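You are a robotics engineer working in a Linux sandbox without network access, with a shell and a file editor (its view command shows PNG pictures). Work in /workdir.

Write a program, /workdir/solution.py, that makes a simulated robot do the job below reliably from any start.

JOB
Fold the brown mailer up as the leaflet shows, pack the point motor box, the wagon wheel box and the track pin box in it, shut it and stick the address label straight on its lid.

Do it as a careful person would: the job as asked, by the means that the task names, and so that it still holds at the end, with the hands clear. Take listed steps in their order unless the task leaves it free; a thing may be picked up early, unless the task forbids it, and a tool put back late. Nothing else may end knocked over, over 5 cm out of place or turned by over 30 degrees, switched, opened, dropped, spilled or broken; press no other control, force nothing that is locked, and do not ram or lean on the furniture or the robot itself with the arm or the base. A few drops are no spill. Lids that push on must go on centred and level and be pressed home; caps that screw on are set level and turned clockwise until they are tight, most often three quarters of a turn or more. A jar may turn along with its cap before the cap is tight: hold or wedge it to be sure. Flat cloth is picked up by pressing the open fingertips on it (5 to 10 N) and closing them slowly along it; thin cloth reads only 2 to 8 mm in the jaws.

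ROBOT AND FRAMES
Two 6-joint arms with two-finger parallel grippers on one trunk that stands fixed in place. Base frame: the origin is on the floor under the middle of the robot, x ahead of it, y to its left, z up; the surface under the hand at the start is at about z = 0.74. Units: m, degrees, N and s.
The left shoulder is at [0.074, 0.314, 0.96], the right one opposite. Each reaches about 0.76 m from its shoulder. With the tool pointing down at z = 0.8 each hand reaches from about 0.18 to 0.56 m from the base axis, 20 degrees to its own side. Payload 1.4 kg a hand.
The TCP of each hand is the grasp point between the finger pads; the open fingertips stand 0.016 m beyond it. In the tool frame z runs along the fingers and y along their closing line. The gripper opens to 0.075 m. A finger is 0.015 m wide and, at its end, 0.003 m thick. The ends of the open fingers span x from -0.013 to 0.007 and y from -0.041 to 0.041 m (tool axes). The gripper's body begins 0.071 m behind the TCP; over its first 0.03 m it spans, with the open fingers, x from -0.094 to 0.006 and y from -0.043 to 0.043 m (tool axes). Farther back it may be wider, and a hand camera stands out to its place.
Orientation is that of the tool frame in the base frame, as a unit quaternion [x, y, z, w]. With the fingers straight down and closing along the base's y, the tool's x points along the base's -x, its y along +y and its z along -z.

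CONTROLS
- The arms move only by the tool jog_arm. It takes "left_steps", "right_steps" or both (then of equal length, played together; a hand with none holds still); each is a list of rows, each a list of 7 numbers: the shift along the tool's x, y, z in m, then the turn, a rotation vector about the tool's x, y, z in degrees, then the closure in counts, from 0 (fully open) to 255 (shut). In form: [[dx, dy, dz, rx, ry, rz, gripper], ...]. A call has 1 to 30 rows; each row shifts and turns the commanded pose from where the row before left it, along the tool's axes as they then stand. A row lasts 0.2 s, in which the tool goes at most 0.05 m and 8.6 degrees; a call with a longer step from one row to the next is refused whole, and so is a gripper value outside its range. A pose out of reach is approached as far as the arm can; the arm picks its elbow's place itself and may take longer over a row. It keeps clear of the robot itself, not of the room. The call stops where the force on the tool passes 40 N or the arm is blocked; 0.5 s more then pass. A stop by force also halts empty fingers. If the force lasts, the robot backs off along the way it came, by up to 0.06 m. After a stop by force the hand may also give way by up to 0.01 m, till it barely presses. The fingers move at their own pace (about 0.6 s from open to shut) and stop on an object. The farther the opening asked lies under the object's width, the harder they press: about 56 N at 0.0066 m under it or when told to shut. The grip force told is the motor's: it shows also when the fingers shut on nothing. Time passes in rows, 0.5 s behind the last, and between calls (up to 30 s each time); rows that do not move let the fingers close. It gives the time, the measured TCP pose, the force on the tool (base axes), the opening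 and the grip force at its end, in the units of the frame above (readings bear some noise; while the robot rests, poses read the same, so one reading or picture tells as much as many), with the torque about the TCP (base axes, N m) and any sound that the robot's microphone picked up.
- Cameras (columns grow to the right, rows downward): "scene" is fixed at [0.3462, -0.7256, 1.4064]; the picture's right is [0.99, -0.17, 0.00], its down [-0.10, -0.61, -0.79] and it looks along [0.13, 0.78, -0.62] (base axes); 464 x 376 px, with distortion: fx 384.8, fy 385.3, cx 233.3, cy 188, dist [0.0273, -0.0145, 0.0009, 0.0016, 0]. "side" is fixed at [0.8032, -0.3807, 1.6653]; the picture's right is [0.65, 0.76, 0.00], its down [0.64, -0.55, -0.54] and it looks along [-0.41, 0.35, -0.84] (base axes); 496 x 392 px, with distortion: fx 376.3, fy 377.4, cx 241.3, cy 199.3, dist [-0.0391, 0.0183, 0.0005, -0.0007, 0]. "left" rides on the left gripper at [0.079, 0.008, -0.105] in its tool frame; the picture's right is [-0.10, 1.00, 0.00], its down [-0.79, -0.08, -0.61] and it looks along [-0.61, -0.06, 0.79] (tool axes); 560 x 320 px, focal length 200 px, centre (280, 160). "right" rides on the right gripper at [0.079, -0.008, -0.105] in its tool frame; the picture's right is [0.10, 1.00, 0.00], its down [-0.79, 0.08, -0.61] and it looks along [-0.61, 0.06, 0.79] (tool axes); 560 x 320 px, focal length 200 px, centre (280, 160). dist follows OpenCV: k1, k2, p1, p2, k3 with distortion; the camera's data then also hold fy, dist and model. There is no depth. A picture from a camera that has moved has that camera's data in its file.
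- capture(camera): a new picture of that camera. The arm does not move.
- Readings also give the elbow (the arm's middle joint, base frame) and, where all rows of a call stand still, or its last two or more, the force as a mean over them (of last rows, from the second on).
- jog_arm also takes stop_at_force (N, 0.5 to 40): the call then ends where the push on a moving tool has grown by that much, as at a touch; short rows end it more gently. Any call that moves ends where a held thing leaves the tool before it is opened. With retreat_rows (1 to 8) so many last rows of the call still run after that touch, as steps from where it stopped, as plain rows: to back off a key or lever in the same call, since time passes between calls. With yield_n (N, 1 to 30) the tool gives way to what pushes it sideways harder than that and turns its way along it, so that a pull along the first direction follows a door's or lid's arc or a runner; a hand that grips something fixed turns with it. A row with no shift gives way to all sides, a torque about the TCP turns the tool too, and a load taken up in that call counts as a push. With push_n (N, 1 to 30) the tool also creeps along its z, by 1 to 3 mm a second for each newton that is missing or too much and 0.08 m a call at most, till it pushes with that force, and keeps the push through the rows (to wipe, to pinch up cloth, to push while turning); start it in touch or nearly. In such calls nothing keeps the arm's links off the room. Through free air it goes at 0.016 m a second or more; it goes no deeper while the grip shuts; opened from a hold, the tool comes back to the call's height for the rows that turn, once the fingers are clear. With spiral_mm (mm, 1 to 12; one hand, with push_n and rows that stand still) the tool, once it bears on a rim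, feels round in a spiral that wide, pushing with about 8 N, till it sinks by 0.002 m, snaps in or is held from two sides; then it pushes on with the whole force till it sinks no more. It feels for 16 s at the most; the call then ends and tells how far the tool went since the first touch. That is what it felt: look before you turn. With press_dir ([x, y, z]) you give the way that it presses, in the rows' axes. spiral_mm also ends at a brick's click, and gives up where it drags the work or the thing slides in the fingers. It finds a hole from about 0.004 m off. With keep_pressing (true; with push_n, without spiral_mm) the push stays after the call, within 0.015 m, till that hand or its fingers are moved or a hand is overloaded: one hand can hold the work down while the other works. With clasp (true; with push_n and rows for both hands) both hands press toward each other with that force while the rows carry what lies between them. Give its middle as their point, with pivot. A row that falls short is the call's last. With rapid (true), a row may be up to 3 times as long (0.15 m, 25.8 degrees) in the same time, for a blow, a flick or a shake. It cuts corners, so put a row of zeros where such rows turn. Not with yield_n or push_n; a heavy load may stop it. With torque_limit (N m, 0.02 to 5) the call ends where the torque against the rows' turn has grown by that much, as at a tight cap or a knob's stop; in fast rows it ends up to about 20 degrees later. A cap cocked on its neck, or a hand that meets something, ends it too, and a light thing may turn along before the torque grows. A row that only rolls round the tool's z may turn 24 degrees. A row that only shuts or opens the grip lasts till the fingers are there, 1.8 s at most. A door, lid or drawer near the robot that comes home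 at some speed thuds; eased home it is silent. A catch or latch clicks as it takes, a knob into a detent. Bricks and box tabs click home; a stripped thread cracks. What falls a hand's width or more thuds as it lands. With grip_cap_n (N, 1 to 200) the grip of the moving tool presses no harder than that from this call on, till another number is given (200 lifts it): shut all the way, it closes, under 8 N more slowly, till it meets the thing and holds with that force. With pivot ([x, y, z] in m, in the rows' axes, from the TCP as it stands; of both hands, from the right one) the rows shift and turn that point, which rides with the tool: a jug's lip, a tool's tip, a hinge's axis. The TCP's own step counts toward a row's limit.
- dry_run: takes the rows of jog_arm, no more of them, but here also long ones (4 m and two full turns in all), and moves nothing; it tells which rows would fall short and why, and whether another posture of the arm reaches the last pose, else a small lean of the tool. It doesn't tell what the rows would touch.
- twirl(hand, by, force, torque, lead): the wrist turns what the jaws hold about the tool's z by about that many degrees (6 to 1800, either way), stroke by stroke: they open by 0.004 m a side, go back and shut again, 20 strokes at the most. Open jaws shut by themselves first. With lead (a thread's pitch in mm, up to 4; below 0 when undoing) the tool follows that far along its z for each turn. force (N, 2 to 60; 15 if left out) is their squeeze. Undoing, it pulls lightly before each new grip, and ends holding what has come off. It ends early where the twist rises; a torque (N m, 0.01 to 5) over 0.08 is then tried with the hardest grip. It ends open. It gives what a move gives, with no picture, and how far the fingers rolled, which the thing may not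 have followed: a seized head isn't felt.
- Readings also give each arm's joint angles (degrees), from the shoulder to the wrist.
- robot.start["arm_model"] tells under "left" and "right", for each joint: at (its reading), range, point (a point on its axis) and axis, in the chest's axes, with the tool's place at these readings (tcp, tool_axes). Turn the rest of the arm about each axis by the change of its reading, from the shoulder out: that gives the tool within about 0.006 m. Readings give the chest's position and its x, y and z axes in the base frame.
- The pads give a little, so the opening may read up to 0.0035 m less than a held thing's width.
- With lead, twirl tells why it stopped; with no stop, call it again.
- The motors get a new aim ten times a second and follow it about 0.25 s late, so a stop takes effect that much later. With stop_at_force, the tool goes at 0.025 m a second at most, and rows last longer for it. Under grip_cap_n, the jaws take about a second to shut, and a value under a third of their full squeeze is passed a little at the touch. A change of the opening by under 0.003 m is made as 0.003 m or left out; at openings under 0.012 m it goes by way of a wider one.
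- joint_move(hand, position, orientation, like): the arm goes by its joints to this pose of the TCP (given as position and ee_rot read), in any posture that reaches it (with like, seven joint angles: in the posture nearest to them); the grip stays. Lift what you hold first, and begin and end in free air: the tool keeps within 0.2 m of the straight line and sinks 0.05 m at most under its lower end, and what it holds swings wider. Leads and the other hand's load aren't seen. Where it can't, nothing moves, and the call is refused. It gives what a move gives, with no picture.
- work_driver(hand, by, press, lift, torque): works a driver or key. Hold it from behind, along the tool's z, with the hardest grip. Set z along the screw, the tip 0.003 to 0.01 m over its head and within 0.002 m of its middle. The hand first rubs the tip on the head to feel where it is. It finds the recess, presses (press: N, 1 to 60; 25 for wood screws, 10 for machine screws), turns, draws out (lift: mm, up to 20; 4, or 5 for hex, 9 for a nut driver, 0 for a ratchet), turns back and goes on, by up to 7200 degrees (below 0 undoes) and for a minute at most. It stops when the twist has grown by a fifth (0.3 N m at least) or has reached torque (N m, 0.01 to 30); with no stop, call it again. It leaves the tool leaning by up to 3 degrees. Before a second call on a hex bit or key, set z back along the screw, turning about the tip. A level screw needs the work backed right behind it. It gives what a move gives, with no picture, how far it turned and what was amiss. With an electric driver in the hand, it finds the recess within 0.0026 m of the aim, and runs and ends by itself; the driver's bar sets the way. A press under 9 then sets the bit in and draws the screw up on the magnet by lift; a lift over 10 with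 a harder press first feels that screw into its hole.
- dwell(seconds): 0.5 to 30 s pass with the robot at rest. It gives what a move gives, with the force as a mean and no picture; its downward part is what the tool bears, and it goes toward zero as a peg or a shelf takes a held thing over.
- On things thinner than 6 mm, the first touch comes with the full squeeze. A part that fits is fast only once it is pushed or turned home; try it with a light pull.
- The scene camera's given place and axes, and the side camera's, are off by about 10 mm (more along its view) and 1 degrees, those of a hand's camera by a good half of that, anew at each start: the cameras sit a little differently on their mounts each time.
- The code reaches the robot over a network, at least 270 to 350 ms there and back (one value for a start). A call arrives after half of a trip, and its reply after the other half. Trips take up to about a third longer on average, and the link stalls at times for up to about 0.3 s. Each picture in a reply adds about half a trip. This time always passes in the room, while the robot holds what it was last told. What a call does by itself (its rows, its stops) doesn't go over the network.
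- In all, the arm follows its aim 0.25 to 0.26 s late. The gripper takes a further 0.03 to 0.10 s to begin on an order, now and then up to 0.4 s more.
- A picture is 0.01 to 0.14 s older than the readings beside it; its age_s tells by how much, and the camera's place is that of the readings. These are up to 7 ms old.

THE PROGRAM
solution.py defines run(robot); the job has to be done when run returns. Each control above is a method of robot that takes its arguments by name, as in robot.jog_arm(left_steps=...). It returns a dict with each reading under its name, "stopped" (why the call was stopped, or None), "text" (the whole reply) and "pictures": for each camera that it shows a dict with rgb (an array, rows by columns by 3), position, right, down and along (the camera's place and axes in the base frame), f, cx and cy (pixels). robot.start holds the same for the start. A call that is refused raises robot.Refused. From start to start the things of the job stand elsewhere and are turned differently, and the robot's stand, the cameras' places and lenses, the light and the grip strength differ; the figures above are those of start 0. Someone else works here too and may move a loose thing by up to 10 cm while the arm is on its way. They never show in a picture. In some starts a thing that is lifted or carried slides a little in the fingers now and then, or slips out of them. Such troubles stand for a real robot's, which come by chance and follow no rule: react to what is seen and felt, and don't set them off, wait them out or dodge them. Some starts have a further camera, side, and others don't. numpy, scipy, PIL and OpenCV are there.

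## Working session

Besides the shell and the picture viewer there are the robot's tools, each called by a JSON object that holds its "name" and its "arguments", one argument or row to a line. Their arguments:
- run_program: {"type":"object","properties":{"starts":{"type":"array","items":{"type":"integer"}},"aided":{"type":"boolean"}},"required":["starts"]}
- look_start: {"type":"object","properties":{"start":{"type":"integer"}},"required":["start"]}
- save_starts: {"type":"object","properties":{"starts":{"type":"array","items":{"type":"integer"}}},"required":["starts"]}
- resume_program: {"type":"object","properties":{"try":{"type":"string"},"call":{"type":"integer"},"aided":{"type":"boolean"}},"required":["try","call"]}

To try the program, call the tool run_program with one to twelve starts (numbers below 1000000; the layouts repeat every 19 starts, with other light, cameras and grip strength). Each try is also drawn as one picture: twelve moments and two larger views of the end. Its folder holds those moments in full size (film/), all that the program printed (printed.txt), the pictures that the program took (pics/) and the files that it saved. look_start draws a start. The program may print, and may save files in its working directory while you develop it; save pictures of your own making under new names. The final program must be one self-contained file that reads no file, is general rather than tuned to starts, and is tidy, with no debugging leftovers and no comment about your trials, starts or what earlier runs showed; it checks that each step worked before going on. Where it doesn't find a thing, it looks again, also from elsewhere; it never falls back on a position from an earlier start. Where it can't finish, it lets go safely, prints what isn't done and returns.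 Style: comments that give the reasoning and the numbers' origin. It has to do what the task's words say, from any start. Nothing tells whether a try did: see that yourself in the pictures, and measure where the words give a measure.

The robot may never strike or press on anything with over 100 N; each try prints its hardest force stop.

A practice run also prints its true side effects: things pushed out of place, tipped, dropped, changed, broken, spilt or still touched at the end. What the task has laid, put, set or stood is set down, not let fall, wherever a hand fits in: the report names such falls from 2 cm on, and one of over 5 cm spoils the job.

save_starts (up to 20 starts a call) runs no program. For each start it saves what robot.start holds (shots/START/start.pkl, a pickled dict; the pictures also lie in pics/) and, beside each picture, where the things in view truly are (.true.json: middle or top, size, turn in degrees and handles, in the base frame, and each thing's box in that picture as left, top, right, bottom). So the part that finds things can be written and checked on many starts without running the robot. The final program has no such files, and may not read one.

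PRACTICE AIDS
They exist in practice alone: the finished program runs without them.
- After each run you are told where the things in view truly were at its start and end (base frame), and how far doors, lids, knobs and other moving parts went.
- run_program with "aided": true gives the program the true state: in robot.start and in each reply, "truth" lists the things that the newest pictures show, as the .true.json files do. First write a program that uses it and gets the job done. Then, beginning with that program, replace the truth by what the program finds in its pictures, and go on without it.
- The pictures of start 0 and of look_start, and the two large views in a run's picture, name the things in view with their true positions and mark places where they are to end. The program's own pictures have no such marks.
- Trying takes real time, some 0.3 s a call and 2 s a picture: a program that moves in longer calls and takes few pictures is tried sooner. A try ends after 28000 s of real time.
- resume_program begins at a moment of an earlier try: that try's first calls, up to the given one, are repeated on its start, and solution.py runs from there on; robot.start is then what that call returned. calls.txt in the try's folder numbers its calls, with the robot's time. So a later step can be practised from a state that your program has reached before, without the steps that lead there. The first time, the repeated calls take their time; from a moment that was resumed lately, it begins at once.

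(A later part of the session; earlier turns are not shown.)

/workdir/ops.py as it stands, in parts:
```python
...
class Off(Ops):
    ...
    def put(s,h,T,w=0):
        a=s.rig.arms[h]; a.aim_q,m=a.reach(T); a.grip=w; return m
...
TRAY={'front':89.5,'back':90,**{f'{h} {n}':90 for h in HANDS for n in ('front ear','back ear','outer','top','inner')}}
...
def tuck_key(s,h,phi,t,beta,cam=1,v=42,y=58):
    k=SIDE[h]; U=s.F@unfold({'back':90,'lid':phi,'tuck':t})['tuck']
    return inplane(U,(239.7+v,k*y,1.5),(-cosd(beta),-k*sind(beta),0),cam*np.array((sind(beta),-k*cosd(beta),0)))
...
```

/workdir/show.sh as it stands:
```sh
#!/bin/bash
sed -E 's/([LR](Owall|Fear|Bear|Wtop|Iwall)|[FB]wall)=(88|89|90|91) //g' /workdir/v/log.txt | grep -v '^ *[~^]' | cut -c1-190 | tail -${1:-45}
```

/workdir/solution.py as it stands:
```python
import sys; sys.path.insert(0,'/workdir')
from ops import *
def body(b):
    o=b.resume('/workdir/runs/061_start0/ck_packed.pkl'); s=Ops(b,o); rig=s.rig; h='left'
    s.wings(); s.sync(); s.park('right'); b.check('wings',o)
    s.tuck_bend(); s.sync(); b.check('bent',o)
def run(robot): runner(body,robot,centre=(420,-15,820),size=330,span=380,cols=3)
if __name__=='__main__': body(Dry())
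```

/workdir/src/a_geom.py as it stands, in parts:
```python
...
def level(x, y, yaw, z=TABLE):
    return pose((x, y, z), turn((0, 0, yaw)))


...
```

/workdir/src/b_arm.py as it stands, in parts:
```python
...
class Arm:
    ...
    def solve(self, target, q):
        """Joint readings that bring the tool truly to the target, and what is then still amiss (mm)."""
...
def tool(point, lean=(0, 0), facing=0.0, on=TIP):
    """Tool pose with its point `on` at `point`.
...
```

{"name": "resume_program", "arguments": {
  "try": "061_start0",
  "call": 573,
  "aided": true
}}

```text
start 0: the program ran to its end; ended at 885 s after 28 calls; force stops 0; side effects: none; picture: runs/062_start0/film.png
truly, at the start (base frame, m): brown mailer middle [0.381, -0.015, 0.741], turned -89.0 degrees; point motor box middle [0.573, 0.393, 0.754], turned -5.0 degrees; brown mailer inside top [0.385, -0.015, 0.743], turned -89.0 degrees; wagon wheel box middle [0.565, 0.311, 0.754], turned -5.0 degrees; track pin box middle [0.557, 0.229, 0.754], turned -5.0 degrees; address label middle [0.507, -0.368, 0.815], turned -97.0 degrees; brown mailer right front ear middle [0.291, -0.131, 0.741], turned to -0.0 degrees (shut 90.0, open 0.0); brown mailer front wall middle [0.288, -0.016, 0.741], turned to 0.0 degrees (shut 90.0, open 0.0); brown mailer right outer wall middle [0.382, -0.145, 0.741], turned to -0.0 degrees (shut 90.0, open 0.0); brown mailer right wall top middle [0.383, -0.185, 0.741], turned to 0.0 degrees (shut 90.0, open 0.0); brown mailer right inner wall middle [0.383, -0.224, 0.741], turned to 0.0 degrees (shut 90.0, open 0.0); brown mailer right back ear middle [0.474, -0.13, 0.741], turned to 0.0 degrees (shut 90.0, open 0.0); brown mailer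 back wall middle [0.474, -0.014, 0.741], turned to -0.0 degrees (shut 90.0, open 0.0); brown mailer left front ear middle [0.288, 0.099, 0.741], turned to -0.0 degrees (shut 90.0, open 0.0); brown mailer left outer wall middle [0.38, 0.115, 0.741], turned to -0.0 degrees (shut 90.0, open 0.0); brown mailer left back ear middle [0.472, 0.101, 0.741], turned to 0.0 degrees (shut 90.0, open 0.0)
truly, at the end (base frame, m): brown mailer middle [0.4, -0.023, 0.741], turned -85.0 degrees; brown mailer inside top [0.404, -0.022, 0.743], turned -85.0 degrees; wagon wheel box middle [0.404, 0.034, 0.751], turned -2.0 degrees; track pin box middle [0.404, -0.02, 0.751], turned 5.0 degrees; address label middle [0.507, -0.368, 0.815], turned -97.0 degrees; brown mailer left wall top middle [0.391, 0.067, 0.815], turned to 89.5 degrees (shut 90.0, open 0.0); brown mailer left lid wing middle [0.403, 0.064, 0.856], turned to 82.0 degrees (shut 90.0, open 0.0); brown mailer left front ear middle [0.36, 0.064, 0.777], turned to 89.5 degrees (shut 90.0, open 0.0); brown mailer left inner wall middle [0.391, 0.063, 0.779], turned to 89.9 degrees (shut 90.0, open 0.0); brown mailer left outer wall middle [0.391, 0.071, 0.778], turned to 89.6 degrees (shut 90.0, open 0.0); brown mailer right lid wing middle [0.419, -0.107, 0.856], turned to 81.5 degrees (shut 90.0, open 0.0); brown mailer right wall top middle [0.408, -0.112, 0.815], turned to 88.3 degrees (shut 90.0, open 0.0); brown mailer right front ear middle [0.377, -0.115, 0.777], turned to 89.5 degrees (shut 90.0, open 0.0); brown mailer front wall middle [0.343, -0.028, 0.778], turned to 89.5 degrees (shut 90.0, open 0.0); brown mailer lid middle [0.436, -0.019, 0.866], turned to 19.3 degrees (shut 90.0, open 0.0); brown mailer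 right outer wall middle [0.409, -0.116, 0.778], turned to 89.6 degrees (shut 90.0, open 0.0)
truly, parts that move: brown mailer right front ear turns from 90 (shut) to 0 (open) degrees: -0 at the start, -0 to 89.5 on the way, 89.5 at the end; brown mailer front wall turns from 90 (shut) to 0 (open) degrees: 0 at the start, 0 to 89.5 on the way, 89.5 at the end; brown mailer right outer wall turns from 90 (shut) to 0 (open) degrees: -0 at the start, -0 to 89.6 on the way, 89.6 at the end; brown mailer right wall top turns from 90 (shut) to 0 (open) degrees: 0 at the start, 0 to 88.3 on the way, 88.3 at the end; brown mailer right inner wall turns from 90 (shut) to 0 (open) degrees: 0 at the start, 0 to 91.2 on the way, 91.2 at the end; brown mailer right back ear turns from 90 (shut) to 0 (open) degrees: 0 at the start, 0 to 89.5 on the way, 89.5 at the end; brown mailer back wall turns from 90 (shut) to 0 (open) degrees: -0 at the start, -0 to 91 on the way, 91 at the end; brown mailer left front ear turns from 90 (shut) to 0 (open) degrees: -0 at the start, -0 to 89.5 on the way, 89.5 at the end
```

```bash
cd /workdir && ./show.sh
```

```text
[583] gripped [ 52.9 124.4 137.3] [ 0.1 -0.1  0.1] w2 LLwing=-2 M=[418, -22, 741],1,t0
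[586] wings [ 13.6  84.1 138.9] [-1.3  1.6 -1.8] w2 LLwing=89 RLwing=90 Tflap=-3 M=[420, -18, 743],0,t1
[589] lid28 [-12.1  86.4 111.2] [ 0.5  0.7 -1.1] w2 LLwing=89 RLwing=91 lid=26 M=[421, -17, 742],1,t0
[593] lid46 [-18.5  85.3  91.6] [ 0.3 -1.1  0.9] w2 LLwing=88 RLwing=91 lid=42 Tflap=-2 M=[422, -18, 741],1,t0
[596] open [-18.9  84.4  91.9] [0.4 0.3 0.6] w14 LLwing=85 RLwing=84 lid=23 M=[422, -18, 741],1,t0
[600] free [-62.5  79.1 101.5] [ 0.3 -0.5 -0.3] w14 LLwing=82 RLwing=82 lid=19 M=[400, -23, 741],5,t0
   NOTE 601 right hand out of reach, appro row 2 (row 2: the arm would meet the robot's body; short by 0.008 m and 0.0 degrees)
Traceback (most recent call last):
  File "/workdir/dev.py", line 55, in runner
    try: body(b)
  File "solution.py", line 5, in body
    s.wings(); s.sync(); s.park('right'); b.check('wings',o)
  File "/workdir/ops.py", line 39, in park
    def park(s,h,w=None): s.travel(h,tool((320,380*SIDE[h],950)),w)
  File "/workdir/ops.py", line 37, in travel
    r=s.rig.play({h:s.rig.thin(a,[(p,w) for p in way])}); assert not r,r
AssertionError: right hand out of reach, approached as far as the arm can
```

View /workdir/v/sheet.png

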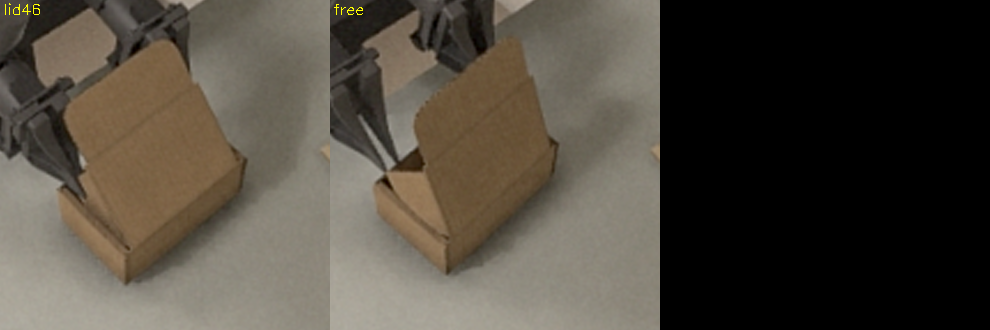

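```bash
cd /workdir
cat > t2.py <<'E'
from ops import *
for X,Y in ((430,-10),(480,-10),(530,-10),(480,-90),(480,70)):
  s=Off(level(X,Y,0),{**TRAY,'left wing':90,'right wing':90}); h='left'; a=s.rig.arms[h]; s.put('right',tool((320,-380,950)))
  for cam,beta in ((1,90),(1,86),(-1,90)):
    out=[]
    for phi,t in ((30,0),(45,0),(45,15),(40,40),(35,70),(30,100)):
        T=s.tuck_key(h,phi,t,beta,cam,v=40,y=60); q,m=min((a.solve(T,q0) for q0 in ([10,40,90,-30,30,100*cam],[10,40,90,-30,30,0],[20,30,120,-60,30,-100])),key=lambda r:r[1])
        out.append(f"{phi+t}:{m:.0f}"+(str(np.round(q).astype(int)) if t in(0,100) and phi==30 else ''))
    print(X,Y,cam,beta,*out)
E
python3 t2.py
```

```text
430 -10 1 90 30:16[  9  39 121 -36   8 116] 45:10 60:6 80:0 105:0 130:0[ 10  45 125 -80  10  50]
430 -10 1 86 30:11[  9  36 123 -36  11 116] 45:5 60:0 80:0 105:2 130:5[ 10  46 127 -86  13  54]
430 -10 -1 90 30:0[ 12  24 138 -72  12 -30] 45:0 60:3 80:6 105:8 130:64[  12   47  133  -86    5 -116]
480 -10 1 90 30:14[  8  45 107 -29   7 116] 45:9 60:2 80:0 105:0 130:0[  9  50 111 -71   9  50]
480 -10 1 86 30:9[  8  43 109 -29  11 116] 45:4 60:0 80:0 105:0 130:1[  9  53 113 -86  12  60]
480 -10 -1 90 30:0[ 10  31 125 -66  10 -30] 45:0 60:0 80:1 105:3 130:46[  10   54  121  -86    5 -116]
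530 -10 1 90 30:13[  8  53  91 -20   6 116] 45:8 60:2 80:0 105:0 130:0[  8  57  96 -62   8  50]
530 -10 1 86 30:7[  8  51  94 -21  10 116] 45:3 60:0 80:0 105:0 130:0[  8  60  97 -80  11  63]
530 -10 -1 90 30:0[  9  38 111 -60   9 -30] 45:0 60:0 80:0 105:0 130:51[  10   65  111  -86   10 -116]
480 -90 1 90 30:30[ 18  48  98 -24  15 116] 45:18 60:4 80:0 105:0 130:0[ 19  53 105 -68  19  50]
480 -90 1 86 30:25[ 18  45 101 -23  18 116] 45:13 60:0 80:0 105:0 130:0[ 19  55 107 -79  22  56]
480 -90 -1 90 30:0[ 21  34 119 -63  21 -30] 45:0 60:0 80:0 105:2 130:38[  22   58  116  -86   18 -116]
480 70 1 90 30:8[-2 60 72 86  4 22] 45:8 60:8 80:8 105:8 130:9[ -1  59  71  86   4 -77]
480 70 1 86 30:0[-2 48 92 42  4 59] 45:2 60:3 80:5 105:5 130:9[ -2  51 116 -86   4  60]
480 70 -1 90 30:11[  -1   29  103   44    4 -116] 45:12 60:13 80:13 105:17 130:57[   0   50  129  -86    4 -116]
```

```bash
cd /workdir; ls; wc -l src/*.py ops.py dev.py solution.py; cat show.sh
```

```text
__pycache__
cal0.pkl
dev.py
exp_front.py
fing.py
flat.py
kin.py
lay.py
ops.py
pics
runs
shots
show.sh
solution.py
src
start0
t1.py
t10.py
t11.py
t12.py
t13.py
t14.py
t2.py
t3.py
t4.py
t5.py
t6.py
t7.py
t8.py
t9.py
tools.py
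v
  187 src/a_geom.py
  296 src/b_arm.py
   54 src/c_mailer.py
  247 src/d_see.py
  103 src/e_room.py
  294 ops.py
   98 dev.py
    8 solution.py
 1287 total
#!/bin/bash
sed -E 's/([LR](Owall|Fear|Bear|Wtop|Iwall)|[FB]wall)=(88|89|90|91) //g' /workdir/v/log.txt | grep -v '^ *[~^]' | cut -c1-190 | tail -${1:-45}
```

```bash
cd /workdir; cat src/a_geom.py src/b_arm.py
```

```text
from functools import cache

import cv2
import numpy as np
from scipy.sparse.csgraph import dijkstra
from scipy.spatial import ConvexHull
from scipy.spatial.transform import Rotation

# Lengths are in mm and angles in degrees unless a name says otherwise; poses are 4 x 4 matrices.
TABLE = 740.0                       # height of the table top, from the task
HANDS = ("left", "right")
SIDE = {"left": 1, "right": -1}     # sign of y on each hand's own side
UP = np.array([0.0, 0.0, 1.0])


class Trouble(Exception):
    """A step did not work and cannot be put right."""


# ---------------------------------------------------------------- poses

def unit(v):
    v = np.asarray(v, float)
    return v / np.maximum(np.linalg.norm(v, axis=-1, keepdims=True), 1e-12)


def turn(vector):
    """Rotation matrix of a rotation vector in degrees."""
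    return cv2.Rodrigues(np.radians(np.asarray(vector, float)))[0]


def turn_of(R):
    """Rotation vector, in degrees, of a rotation matrix."""
    return Rotation.from_matrix(R[:3, :3]).as_rotvec(degrees=True)


def pose(p=(0, 0, 0), R=np.eye(3)):
    T = np.eye(4)
    T[:3, :3], T[:3, 3] = R, p
    return T


def shift(x):
    """Pose of three shifts and a rotation vector."""
    return pose(x[:3], turn(x[3:6]))


def about(point, axis, angle):
    R = turn(np.multiply(axis, angle))
    return pose(point - R @ point, R)


def inverse(T):
    return pose(-T[:3, :3].T @ T[:3, 3], T[:3, :3].T)


def carry(T, points):
    return np.asarray(points, float) @ T[:3, :3].T + T[:3, 3]


def gap(A, B):
    """Shift and turn (outer axes) that lead from pose A to pose B."""
    return np.r_[B[:3, 3] - A[:3, 3], turn_of(B[:3, :3] @ A[:3, :3].T)]


def between(A, B, t):
    d = gap(A, B) * t
    return pose(A[:3, 3] + d[:3], turn(d[3:]) @ A[:3, :3])


def level(x, y, yaw, z=TABLE):
    return pose((x, y, z), turn((0, 0, yaw)))


def yaw_of(T):
    return np.degrees(np.arctan2(T[1, 0], T[0, 0]))


def wrap(angle, period=360.0):
    return (angle + period / 2) % period - period / 2


def sind(a):
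    return np.sin(np.radians(a))


def cosd(a):
    return np.cos(np.radians(a))


def slopes(f, x, step=0.02):
    """Value and Jacobian of f at x, by forward differences."""
    y = f(x)
    return y, np.stack([(f(x + step * e) - y) / step for e in np.eye(len(x))], -1)


# ---------------------------------------------------------------- solids

def block(x, y, z):
    return np.array([(a, b, c) for a in x for b in y for c in z], float)


class Solid:
    """Convex pieces, kept as their faces' planes and as points along their edges."""

    def __init__(self, pieces, spacing=7.0):
        self.pieces, planes, points = pieces, [], []
        for piece in pieces:
            hull = ConvexHull(piece)
            planes.append(np.unique(hull.equations.round(4), axis=0))
            for face, plane, others in zip(hull.simplices, hull.equations, hull.neighbors):
                for k in range(3):
                    a, b = face[k - 1], face[k - 2]
                    if plane[:3] @ hull.equations[others[k], :3] < 0.99:
                        a, b = piece[min(a, b)], piece[max(a, b)]
                        points.append(np.linspace(a, b, 2 + int(np.linalg.norm(b - a) / spacing)))
        self.planes, self.firsts = np.vstack(planes), np.cumsum([0] + [len(p) for p in planes[:-1]])
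        self.points = np.unique(np.vstack(points).round(1), axis=0)
        self.middle = (self.points.min(0) + self.points.max(0)) / 2
        self.radius = np.linalg.norm(self.points - self.middle, axis=1).max()

    def distance(self, points):
        """A lower bound on each point's distance, exact in front of a face; below zero inside."""
        return np.maximum.reduceat(self.planes[:, :3] @ points.T + self.planes[:, 3:], self.firsts).min(0)


def clearance(a, A, b, B):
    """Room between the solids a and b at the poses A and B."""
    T = inverse(B) @ A
    far = np.linalg.norm(carry(T, a.middle) - b.middle) - a.radius - b.radius
    if far > 25:
        return far
    return min(b.distance(carry(T, a.points)).min(), a.distance(carry(inverse(T), b.points)).min())


# ---------------------------------------------------------------- cameras

class View:
    """One picture with its lens and the camera's pose (x right, y down, z along)."""

    def __init__(self, picture):
        self.rgb = np.asarray(picture["rgb"], np.uint8)
        axes = np.array([picture["right"], picture["down"], picture["along"]], float).T
        self.told = pose(np.multiply(picture["position"], 1000), Rotation.from_matrix(axes).as_matrix())
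        self.pose = self.told
        self.f = np.array([picture["f"], picture.get("fy", picture["f"])], float)
        self.centre = np.array([picture["cx"], picture["cy"]], float)
        self.dist = np.asarray(picture.get("dist", np.zeros(5)), float)
        self.smooth = cv2.GaussianBlur(self.rgb.astype(np.float32), (0, 0), 0.7)
        self.hidden = np.zeros(self.rgb.shape[:2], np.uint8)   # pixels that the robot covers
        self.hand = None

    def pixels(self, points, camera=None):
        q = carry(inverse(self.pose if camera is None else camera), points)
        n = q[..., :2] / np.maximum(q[..., 2:], 1.0)
        if self.dist.any():
            k1, k2, p1, p2, k3 = self.dist[:5]
            x, y = n[..., 0], n[..., 1]
            r2 = np.minimum(x * x + y * y, 1.5)    # the polynomial folds back far outside the picture
            k = 1 + r2 * (k1 + r2 * (k2 + r2 * k3))
            n = np.stack([x * k + 2 * p1 * x * y + p2 * (r2 + 2 * x * x),
                          y * k + p1 * (r2 + 2 * y * y) + 2 * p2 * x * y], -1)
        return n * self.f + self.centre

    def depth(self, points):
        return (np.asarray(points, float) - self.pose[:3, 3]) @ self.pose[:3, 2]

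    def on_plane(self, pixels, z):
        K = np.array([[self.f[0], 0, self.centre[0]], [0, self.f[1], self.centre[1]], [0, 0, 1]])
        n = cv2.undistortPoints(np.asarray(pixels, float).reshape(-1, 1, 2), K, self.dist).reshape(-1, 2)
        rays = np.c_[n, np.ones(len(n))] @ self.pose[:3, :3].T
        return self.pose[:3, 3] + rays * ((z - self.pose[2, 3]) / np.minimum(rays[:, 2:], -1e-3))

    def sample(self, uv, image=None):
        uv = np.clip(uv, -1e4, 1e4).astype(np.float32)
        flat = uv.reshape(-1, uv.shape[-2], 2)
        image = self.smooth if image is None else image
        out = cv2.remap(image, flat[..., 0], flat[..., 1], cv2.INTER_LINEAR, borderMode=cv2.BORDER_REPLICATE)
        return out.reshape(uv.shape[:-1] + image.shape[2:])

    def shows(self, uv, margin=2):
        """Which of these pixels lie in the picture and are not covered by the robot."""
        h, w = self.hidden.shape
        inside = (uv[..., 0] > margin) & (uv[..., 0] < w - 1 - margin)
        inside &= (uv[..., 1] > margin) & (uv[..., 1] < h - 1 - margin)
        ij = np.clip(np.round(uv), 0, [w - 1, h - 1]).astype(int)
        return inside & (self.hidden[ij[..., 1], ij[..., 0]] == 0)


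# ---------------------------------------------------------------- the arms

JOINTS = [0, 1, 3, 4, 5, 6]         # the third of the seven readings is no joint
TIP = np.array([3.0, 0.0, 16.0])    # middle of the shut fingertips' end, in the tool frame
OPEN = 75.0

# A finger as its own camera sees it (x, thickness, z): tip, kink and shoulder on the straight
# edge that faces the camera, then two points of the sloping edge behind.
FINGER = np.array([[7.7, 1.6, 10.6], [7.7, 6.3, -15.5], [7.6, 23.9, -57.5], [-1.7, -1.1, 13.6], [-36.8, 0.4, -26.1]])

# What the readings leave out, six numbers each: joint offsets, sag per N m of weight, shift and
# turn of the arm's foot, shift and turn of the camera's mount. The spreads follow the task's text.
ERROR_SPREAD = np.array([1.5, 1.5, 1.5, 1.5, 1.5, 1.5, 0.01, 0.1, 0.2, 1.0, 1.0, 1.0,
                         4, 4, 4, 1, 1, 1, 5, 5, 5, 0.5, 0.5, 0.5])


# Degrees that each joint lags its command per N m of load, as the force readings give it.
GIVE = np.array([0.2, 0.14, 0.15, 2.4, 2.7, 3.5])


def hand_parts(opening):
    """The hand as convex pieces in the tool frame: fingers, body, motor, camera stalk, camera."""
    parts = []
    for s in (1, -1):
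        end = [(8, 0, 16), (-2, 0, 16), (8, 2, 16), (-2, 2, 16)]
        kink = [(8, 0, -13), (-27, 0, -13), (8, 6.5, -13), (-27, 4, -13)]
        root = [(8, 0, -56), (-66, 0, -56), (8, 24, -56), (-66, 20, -56)]
        foot = [(8, 0, -72), (-92, 0, -72), (8, 25, -72), (-92, 25, -72)]
        for a, b in ((end, kink), (kink, root), (root, foot)):
            parts.append((np.array(a + b, float) + (0, opening / 2, 0)) * (1, s, 1))
    ring = [(-44 + 30 * cosd(a), 30 * sind(a), z) for a in range(0, 360, 45) for z in (-101, -200)]
    return parts + [block((-94, 8), (-45, 45), (-101, -66)), np.array(ring),
                    block((-20, 85), (-6, 6), (-122, -108)), block((70, 102), (-20, 20), (-130, -98))]


@cache
def hand_solids(opening):
    """Fingers and the rest of the hand; openings come in whole mm."""
    parts = hand_parts(opening)
    return Solid(parts[:6]), Solid(parts[6:], 12)


class Arm:
    """One arm: its kinematics as read, and the errors that turn a reading into the true pose."""

    def __init__(self, name, start):
        self.name, self.side = name, SIDE[name]
        model, chest = start["arm_model"][name], np.array(start["chest position"]) * 1000
        self.axes = unit(np.array(model["axis"])[JOINTS])
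        self.points = np.array(model["point"])[JOINTS] * 1000 + chest
        self.at = np.array(model["at"], float)[JOINTS]
        self.limits = np.array(model["range"], float)[JOINTS]
        tool_axes = Rotation.from_matrix(np.array(model["tool_axes"]).T).as_matrix()
        self.tool = pose(np.array(model["tcp"]) * 1000 + chest, tool_axes)
        self.lens = inverse(self.tool) @ View(start["pictures"][name]).told
        self.errors = np.zeros(24)
        self.take(start)
        self.command, self.aim_q = self.read, self.q
        self.grip = self.opening

    def take(self, reply):
        """Note the readings of a reply."""
        n = self.name
        self.q = np.array(reply[n + "_joint angles"], float)[JOINTS]
        self.read = pose(np.array(reply[n + "_position"]) * 1000, self.chain(self.q)[0][:3, :3])
        self.force = np.array(reply.get(n + "_mean force", reply[n + "_ft_force"]), float)
        self.opening = reply[n + "_gripper_width"] * 1000

    def chain(self, q):
        """Tool pose, joint axes and points on them at the joint angles q."""
        T, axes, points = np.eye(4), [], []
        for axis, point, angle in zip(self.axes, self.points, q - self.at):
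            axes.append(T[:3, :3] @ axis)
            points.append(carry(T, point))
            T = T @ about(point, axis, angle)
        return T @ self.tool, np.array(axes), np.array(points)

    def weight(self, q):
        """Torque of the links' weight on each joint, with rough masses for an arm of this size."""
        T, axes, at = self.chain(q)
        middles = np.array([at[0], (at[1] + at[2]) / 2, (at[2] + at[3]) / 2, at[4], at[5], carry(T, (-35, 0, -110))])
        newtons = np.triu(np.tile([0, 14.0, 10.0, 4.5, 4.0, 7.0], (6, 1)))
        levers = (newtons @ middles - newtons.sum(1)[:, None] * at) / 1000
        return (np.cross(levers, -UP) * axes).sum(1)

    def true(self, q, errors=None, weight=None):
        e = self.errors if errors is None else errors
        weight = self.weight(q) if weight is None else weight
        foot = pose(self.points[0]) @ shift(e[12:18]) @ pose(-self.points[0])
        return foot @ self.chain(q + e[:6] + e[6:12] * weight)[0]

    def mount(self, errors=None):
        e = self.errors if errors is None else errors
        return pose(self.lens[:3, 3] + e[18:21], turn(e[21:24]) @ self.lens[:3, :3])

    def now(self):
        """True tool pose; the position reading is finer than the joint readings, so it is kept."""
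        T = self.true(self.q)
        T[:3, 3] += self.read[:3, 3] - self.chain(self.q)[0][:3, 3]
        return T

    def solve(self, target, q):
        """Joint readings that bring the tool truly to the target, and what is then still amiss (mm)."""
        q, scale = np.array(q, float), np.r_[1, 1, 1, 3, 3, 3]   # a degree counts like 3 mm
        for _ in range(40):
            miss = gap(self.true(q), target) * scale
            if miss @ miss < 0.003:
                break
            T, axes, at = self.chain(q)
            J = np.r_[np.cross(axes, T[:3, 3] - at).T * np.pi / 180, 3 * axes.T]
            free = np.ones(6, bool)
            for _ in range(2):      # a joint at its end drops out, the others make up for it
                step = np.linalg.solve((J * free).T @ (J * free) + 0.003 * np.eye(6), (J * free).T @ miss)
                free &= (q + step > self.low() - 1e-6) | (q > self.low() + 0.01)
                free &= (q + step < self.high() + 1e-6) | (q < self.high() - 0.01)
            before, q = q, np.clip(q + step * min(1, 25 / max(abs(step).max(), 1e-9)), self.low(), self.high())
            if abs(q - before).max() < 0.003:
                break
        return q, np.linalg.norm(miss)

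    def low(self):
        return np.maximum(self.limits[:, 0] + 1.5, [-180, -90, 22, -90, 0, -180])   # the elbow is straight at 14

    def high(self):
        return self.limits[:, 1] - 1.5

    def reach(self, target):
        """Like solve, from a seed that faces the target."""
        way = target[:2, 3] - self.points[0, :2]
        first = -self.side * np.degrees(np.arctan2(way[1], way[0]))
        return min((self.solve(target, [first, 40, 70, 55, 90, roll]) for roll in (-60, 60)), key=lambda r: r[1])

    def pressing(self, target, force, on=TIP):
        """The command under which the tool stands at the target and presses there with this force (N)."""
        q = self.solve(target, self.aim_q)[0]
        T, axes, at = self.chain(q)
        torque = np.cross(axes, (carry(T, on) - at) / 1000) @ force
        return target @ inverse(T) @ self.chain(q + GIVE * torque)[0]

    def links(self, q):
        """The links from the shoulder to the wrist as a string of balls: their middles and radii."""
        T, _, at = self.chain(q)
        ends = [*at[1:5], carry(T, (-44, 0, -167))]
        return (np.vstack([np.linspace(a, b, n) for a, b, n in zip(ends, ends[1:], (8, 9, 3, 3))]),
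                np.repeat([45, 48, 38, 36], (8, 9, 3, 3)))

    def shape(self, q=None, opening=None):
        """The whole arm as convex pieces in the base frame."""
        q = self.q if q is None else q
        T, _, at = self.chain(q)
        true = self.true(q)
        parts = [carry(true, p) for p in hand_parts(self.opening if opening is None else opening)]
        ball = np.r_[np.eye(3), -np.eye(3), block((-.58, .58), (-.58, .58), (-.58, .58))]
        wrist = carry(T, (-44, 0, -167))
        for a, b, radius in ((at[0], at[1], 55), (at[1], at[2], 50), (at[2], at[3], 62), (at[3], at[4], 48), (at[4], wrist, 48)):
            parts.append(np.r_[a + radius * ball, b + radius * ball] + true[:3, 3] - T[:3, 3])
        return parts


def tool(point, lean=(0, 0), facing=0.0, on=TIP):
    """Tool pose with its point `on` at `point`.

    The fingers hang down with the camera behind them, are turned by `facing` about the vertical,
    and then leant so that they point toward the level vector `lean` by as many degrees as it is long.
    """
    R = turn((lean[1], -lean[0], 0)) @ turn((0, 0, facing)) @ np.diag([-1.0, 1.0, -1.0])
    return pose(np.asarray(point, float) - R @ np.asarray(on, float), R)


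class Rig:
    """Moves the hands through true poses and takes pictures."""

    def __init__(self, robot):
        self.robot = robot
        self.arms = {h: Arm(h, robot.start) for h in HANDS}
        self.fixed = {c: np.zeros(6) for c in ("scene", "side") if c in robot.start["pictures"]}
        self.reply = robot.start

    def note(self, reply):
        self.reply = reply
        for arm in self.arms.values():
            arm.take(reply)
        return reply

    def look(self, camera):
        view = View(self.robot.capture(camera=camera)["pictures"][camera])
        view.name = camera
        if camera in self.arms:
            arm = self.arms[camera]
            view.hand, view.q, view.opening = camera, arm.q, arm.opening
            view.pose = arm.now() @ arm.mount()
        else:
            view.pose = view.told @ shift(self.fixed[camera])
        for arm in self.arms.values():
            for part in arm.shape()[:8 if arm.name == camera else None]:
                cover(view, part)
        view.hidden = cv2.dilate(view.hidden, np.ones((7, 7), np.uint8))
        return view

    def play(self, paths, **options):
        """Run paths of (joint readings, opening), one entry a row; returns why it stopped, if it did."""
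        count = max(len(p) for p in paths.values())
        for first in range(0, count, 30):
            rows, ends = {}, {}
            for hand, path in paths.items():
                arm, rows[hand + "_steps"] = self.arms[hand], []
                at = arm.command
                for i in range(first, min(first + 30, count)):
                    q, opening = path[min(i, len(path) - 1)]
                    to = arm.chain(q)[0]
                    step = inverse(at) @ to
                    counts = round(255 * (1 - np.clip(opening / OPEN, 0, 1)))
                    rows[hand + "_steps"].append([*map(float, step[:3, 3] / 1000), *map(float, turn_of(step)), int(counts)])
                    at = to
                ends[hand] = at, q, opening
            reply = self.note(self.robot.jog_arm(**rows, **options))
            stopped = reply["stopped"] or next((k for k in reply if "out of reach" in k), None)
            for hand, end in ends.items():
                arm = self.arms[hand]
                arm.command, arm.aim_q, arm.grip = (arm.read, arm.q, end[2]) if stopped else end
            if stopped:
                return stopped
        return None

    def plan(self, hand, keys, speed=120.0, spin=36.0, on=TIP, slack=6.0):
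        """Rows that lead the point `on` in straight lines through the keys: poses or (pose, opening)."""
        arm = self.arms[hand]
        q, opening, at = arm.aim_q, arm.grip, arm.true(arm.aim_q) @ pose(on)
        path = []
        for key in keys:
            target, wanted = key if isinstance(key, tuple) else (key, opening)
            target = target @ pose(on)
            d = gap(at, target)
            count = int(np.ceil(max(np.linalg.norm(d[:3]) / min(speed, 200), np.linalg.norm(d[3:]) / spin, 0.01) * 5 - 0.01))
            for i in range(1, count + 1):
                q, miss = arm.solve(between(at, target, i / count) @ pose(-on), q)
                path.append((q, opening + (wanted - opening) * i / count))
            if miss > slack:
                raise Trouble(f"the {hand} hand cannot reach {np.round(target[:3, 3])}, by {miss:.0f} mm")
            at, opening = target, wanted
        return self.thin(arm, path)

    @staticmethod
    def thin(arm, path):
        """Split rows that exceed the allowed 50 mm or 8.6 degrees, or swing a joint by over 12 degrees."""
        out, at, q0 = [], arm.command, arm.aim_q
        for q, opening in path:
            for count in range(max(int(np.ceil(abs(q - q0).max() / 12)), 1), 200):
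                steps = [q0 + (q - q0) * i / count for i in range(1, count + 1)]
                poses = [at] + [arm.chain(step)[0] for step in steps]
                gaps = np.array([gap(a, b) for a, b in zip(poses, poses[1:])]).reshape(-1, 2, 3)
                if (np.linalg.norm(gaps, axis=2) < (48, 8.3)).all():
                    break
            out += [(step, opening) for step in steps]
            at, q0 = poses[-1], q
        return out

    def go(self, hand, *keys, speed=120.0, on=TIP, slack=6.0, **options):
        return self.play({hand: self.plan(hand, keys, speed, on=on, slack=slack)}, **options)

    def swing(self, hand, target, opening=None):
        """Go through free air by even joint motion, which meets no joint's end on the way."""
        arm = self.arms[hand]
        q, miss = arm.reach(target)
        if miss > 25:
            raise Trouble(f"the {hand} hand cannot reach {np.round(target[:3, 3])}, by {miss:.0f} mm")
        steps = [(arm.aim_q + (q - arm.aim_q) * t, arm.grip if opening is None else opening) for t in (0.5, 1.0)]
        return self.play({hand: self.thin(arm, steps)})

    def settle(self, hand, within=0.8, tries=3):
        """In free air, take out what the joints' friction has left between command and reading."""
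        arm = self.arms[hand]
        wanted, q = arm.chain(arm.aim_q)[0], arm.aim_q
        for _ in range(tries):
            miss = gap(arm.read @ pose(TIP), wanted @ pose(TIP))
            if np.linalg.norm(miss[:3]) < within and np.linalg.norm(miss[3:]) < 1:
                break
            arm.command, arm.aim_q = arm.read, arm.q
            self.play({hand: self.thin(arm, [(q, arm.grip)])})

    def grasp(self, hand, opening, **options):
        arm = self.arms[hand]
        return self.play({hand: [(arm.aim_q, opening)]}, **options)


def cover(view, part):
    """Mark the pixels that a convex piece covers; what lies behind the lens is cut off first."""
    depth = view.depth(part) - 5
    ahead, behind = part[depth > 0], part[depth <= 0]
    if len(ahead):
        t = (depth[depth > 0][:, None] / (depth[depth > 0][:, None] - depth[depth <= 0][None]))[..., None]
        cut = (ahead[:, None] + t * (behind[None] - ahead[:, None])).reshape(-1, 3)
        uv = np.clip(view.pixels(np.r_[ahead, cut]), -2e4, 2e4)
        cv2.fillConvexPoly(view.hidden, cv2.convexHull(np.round(uv).astype(np.int32)), 1)
```

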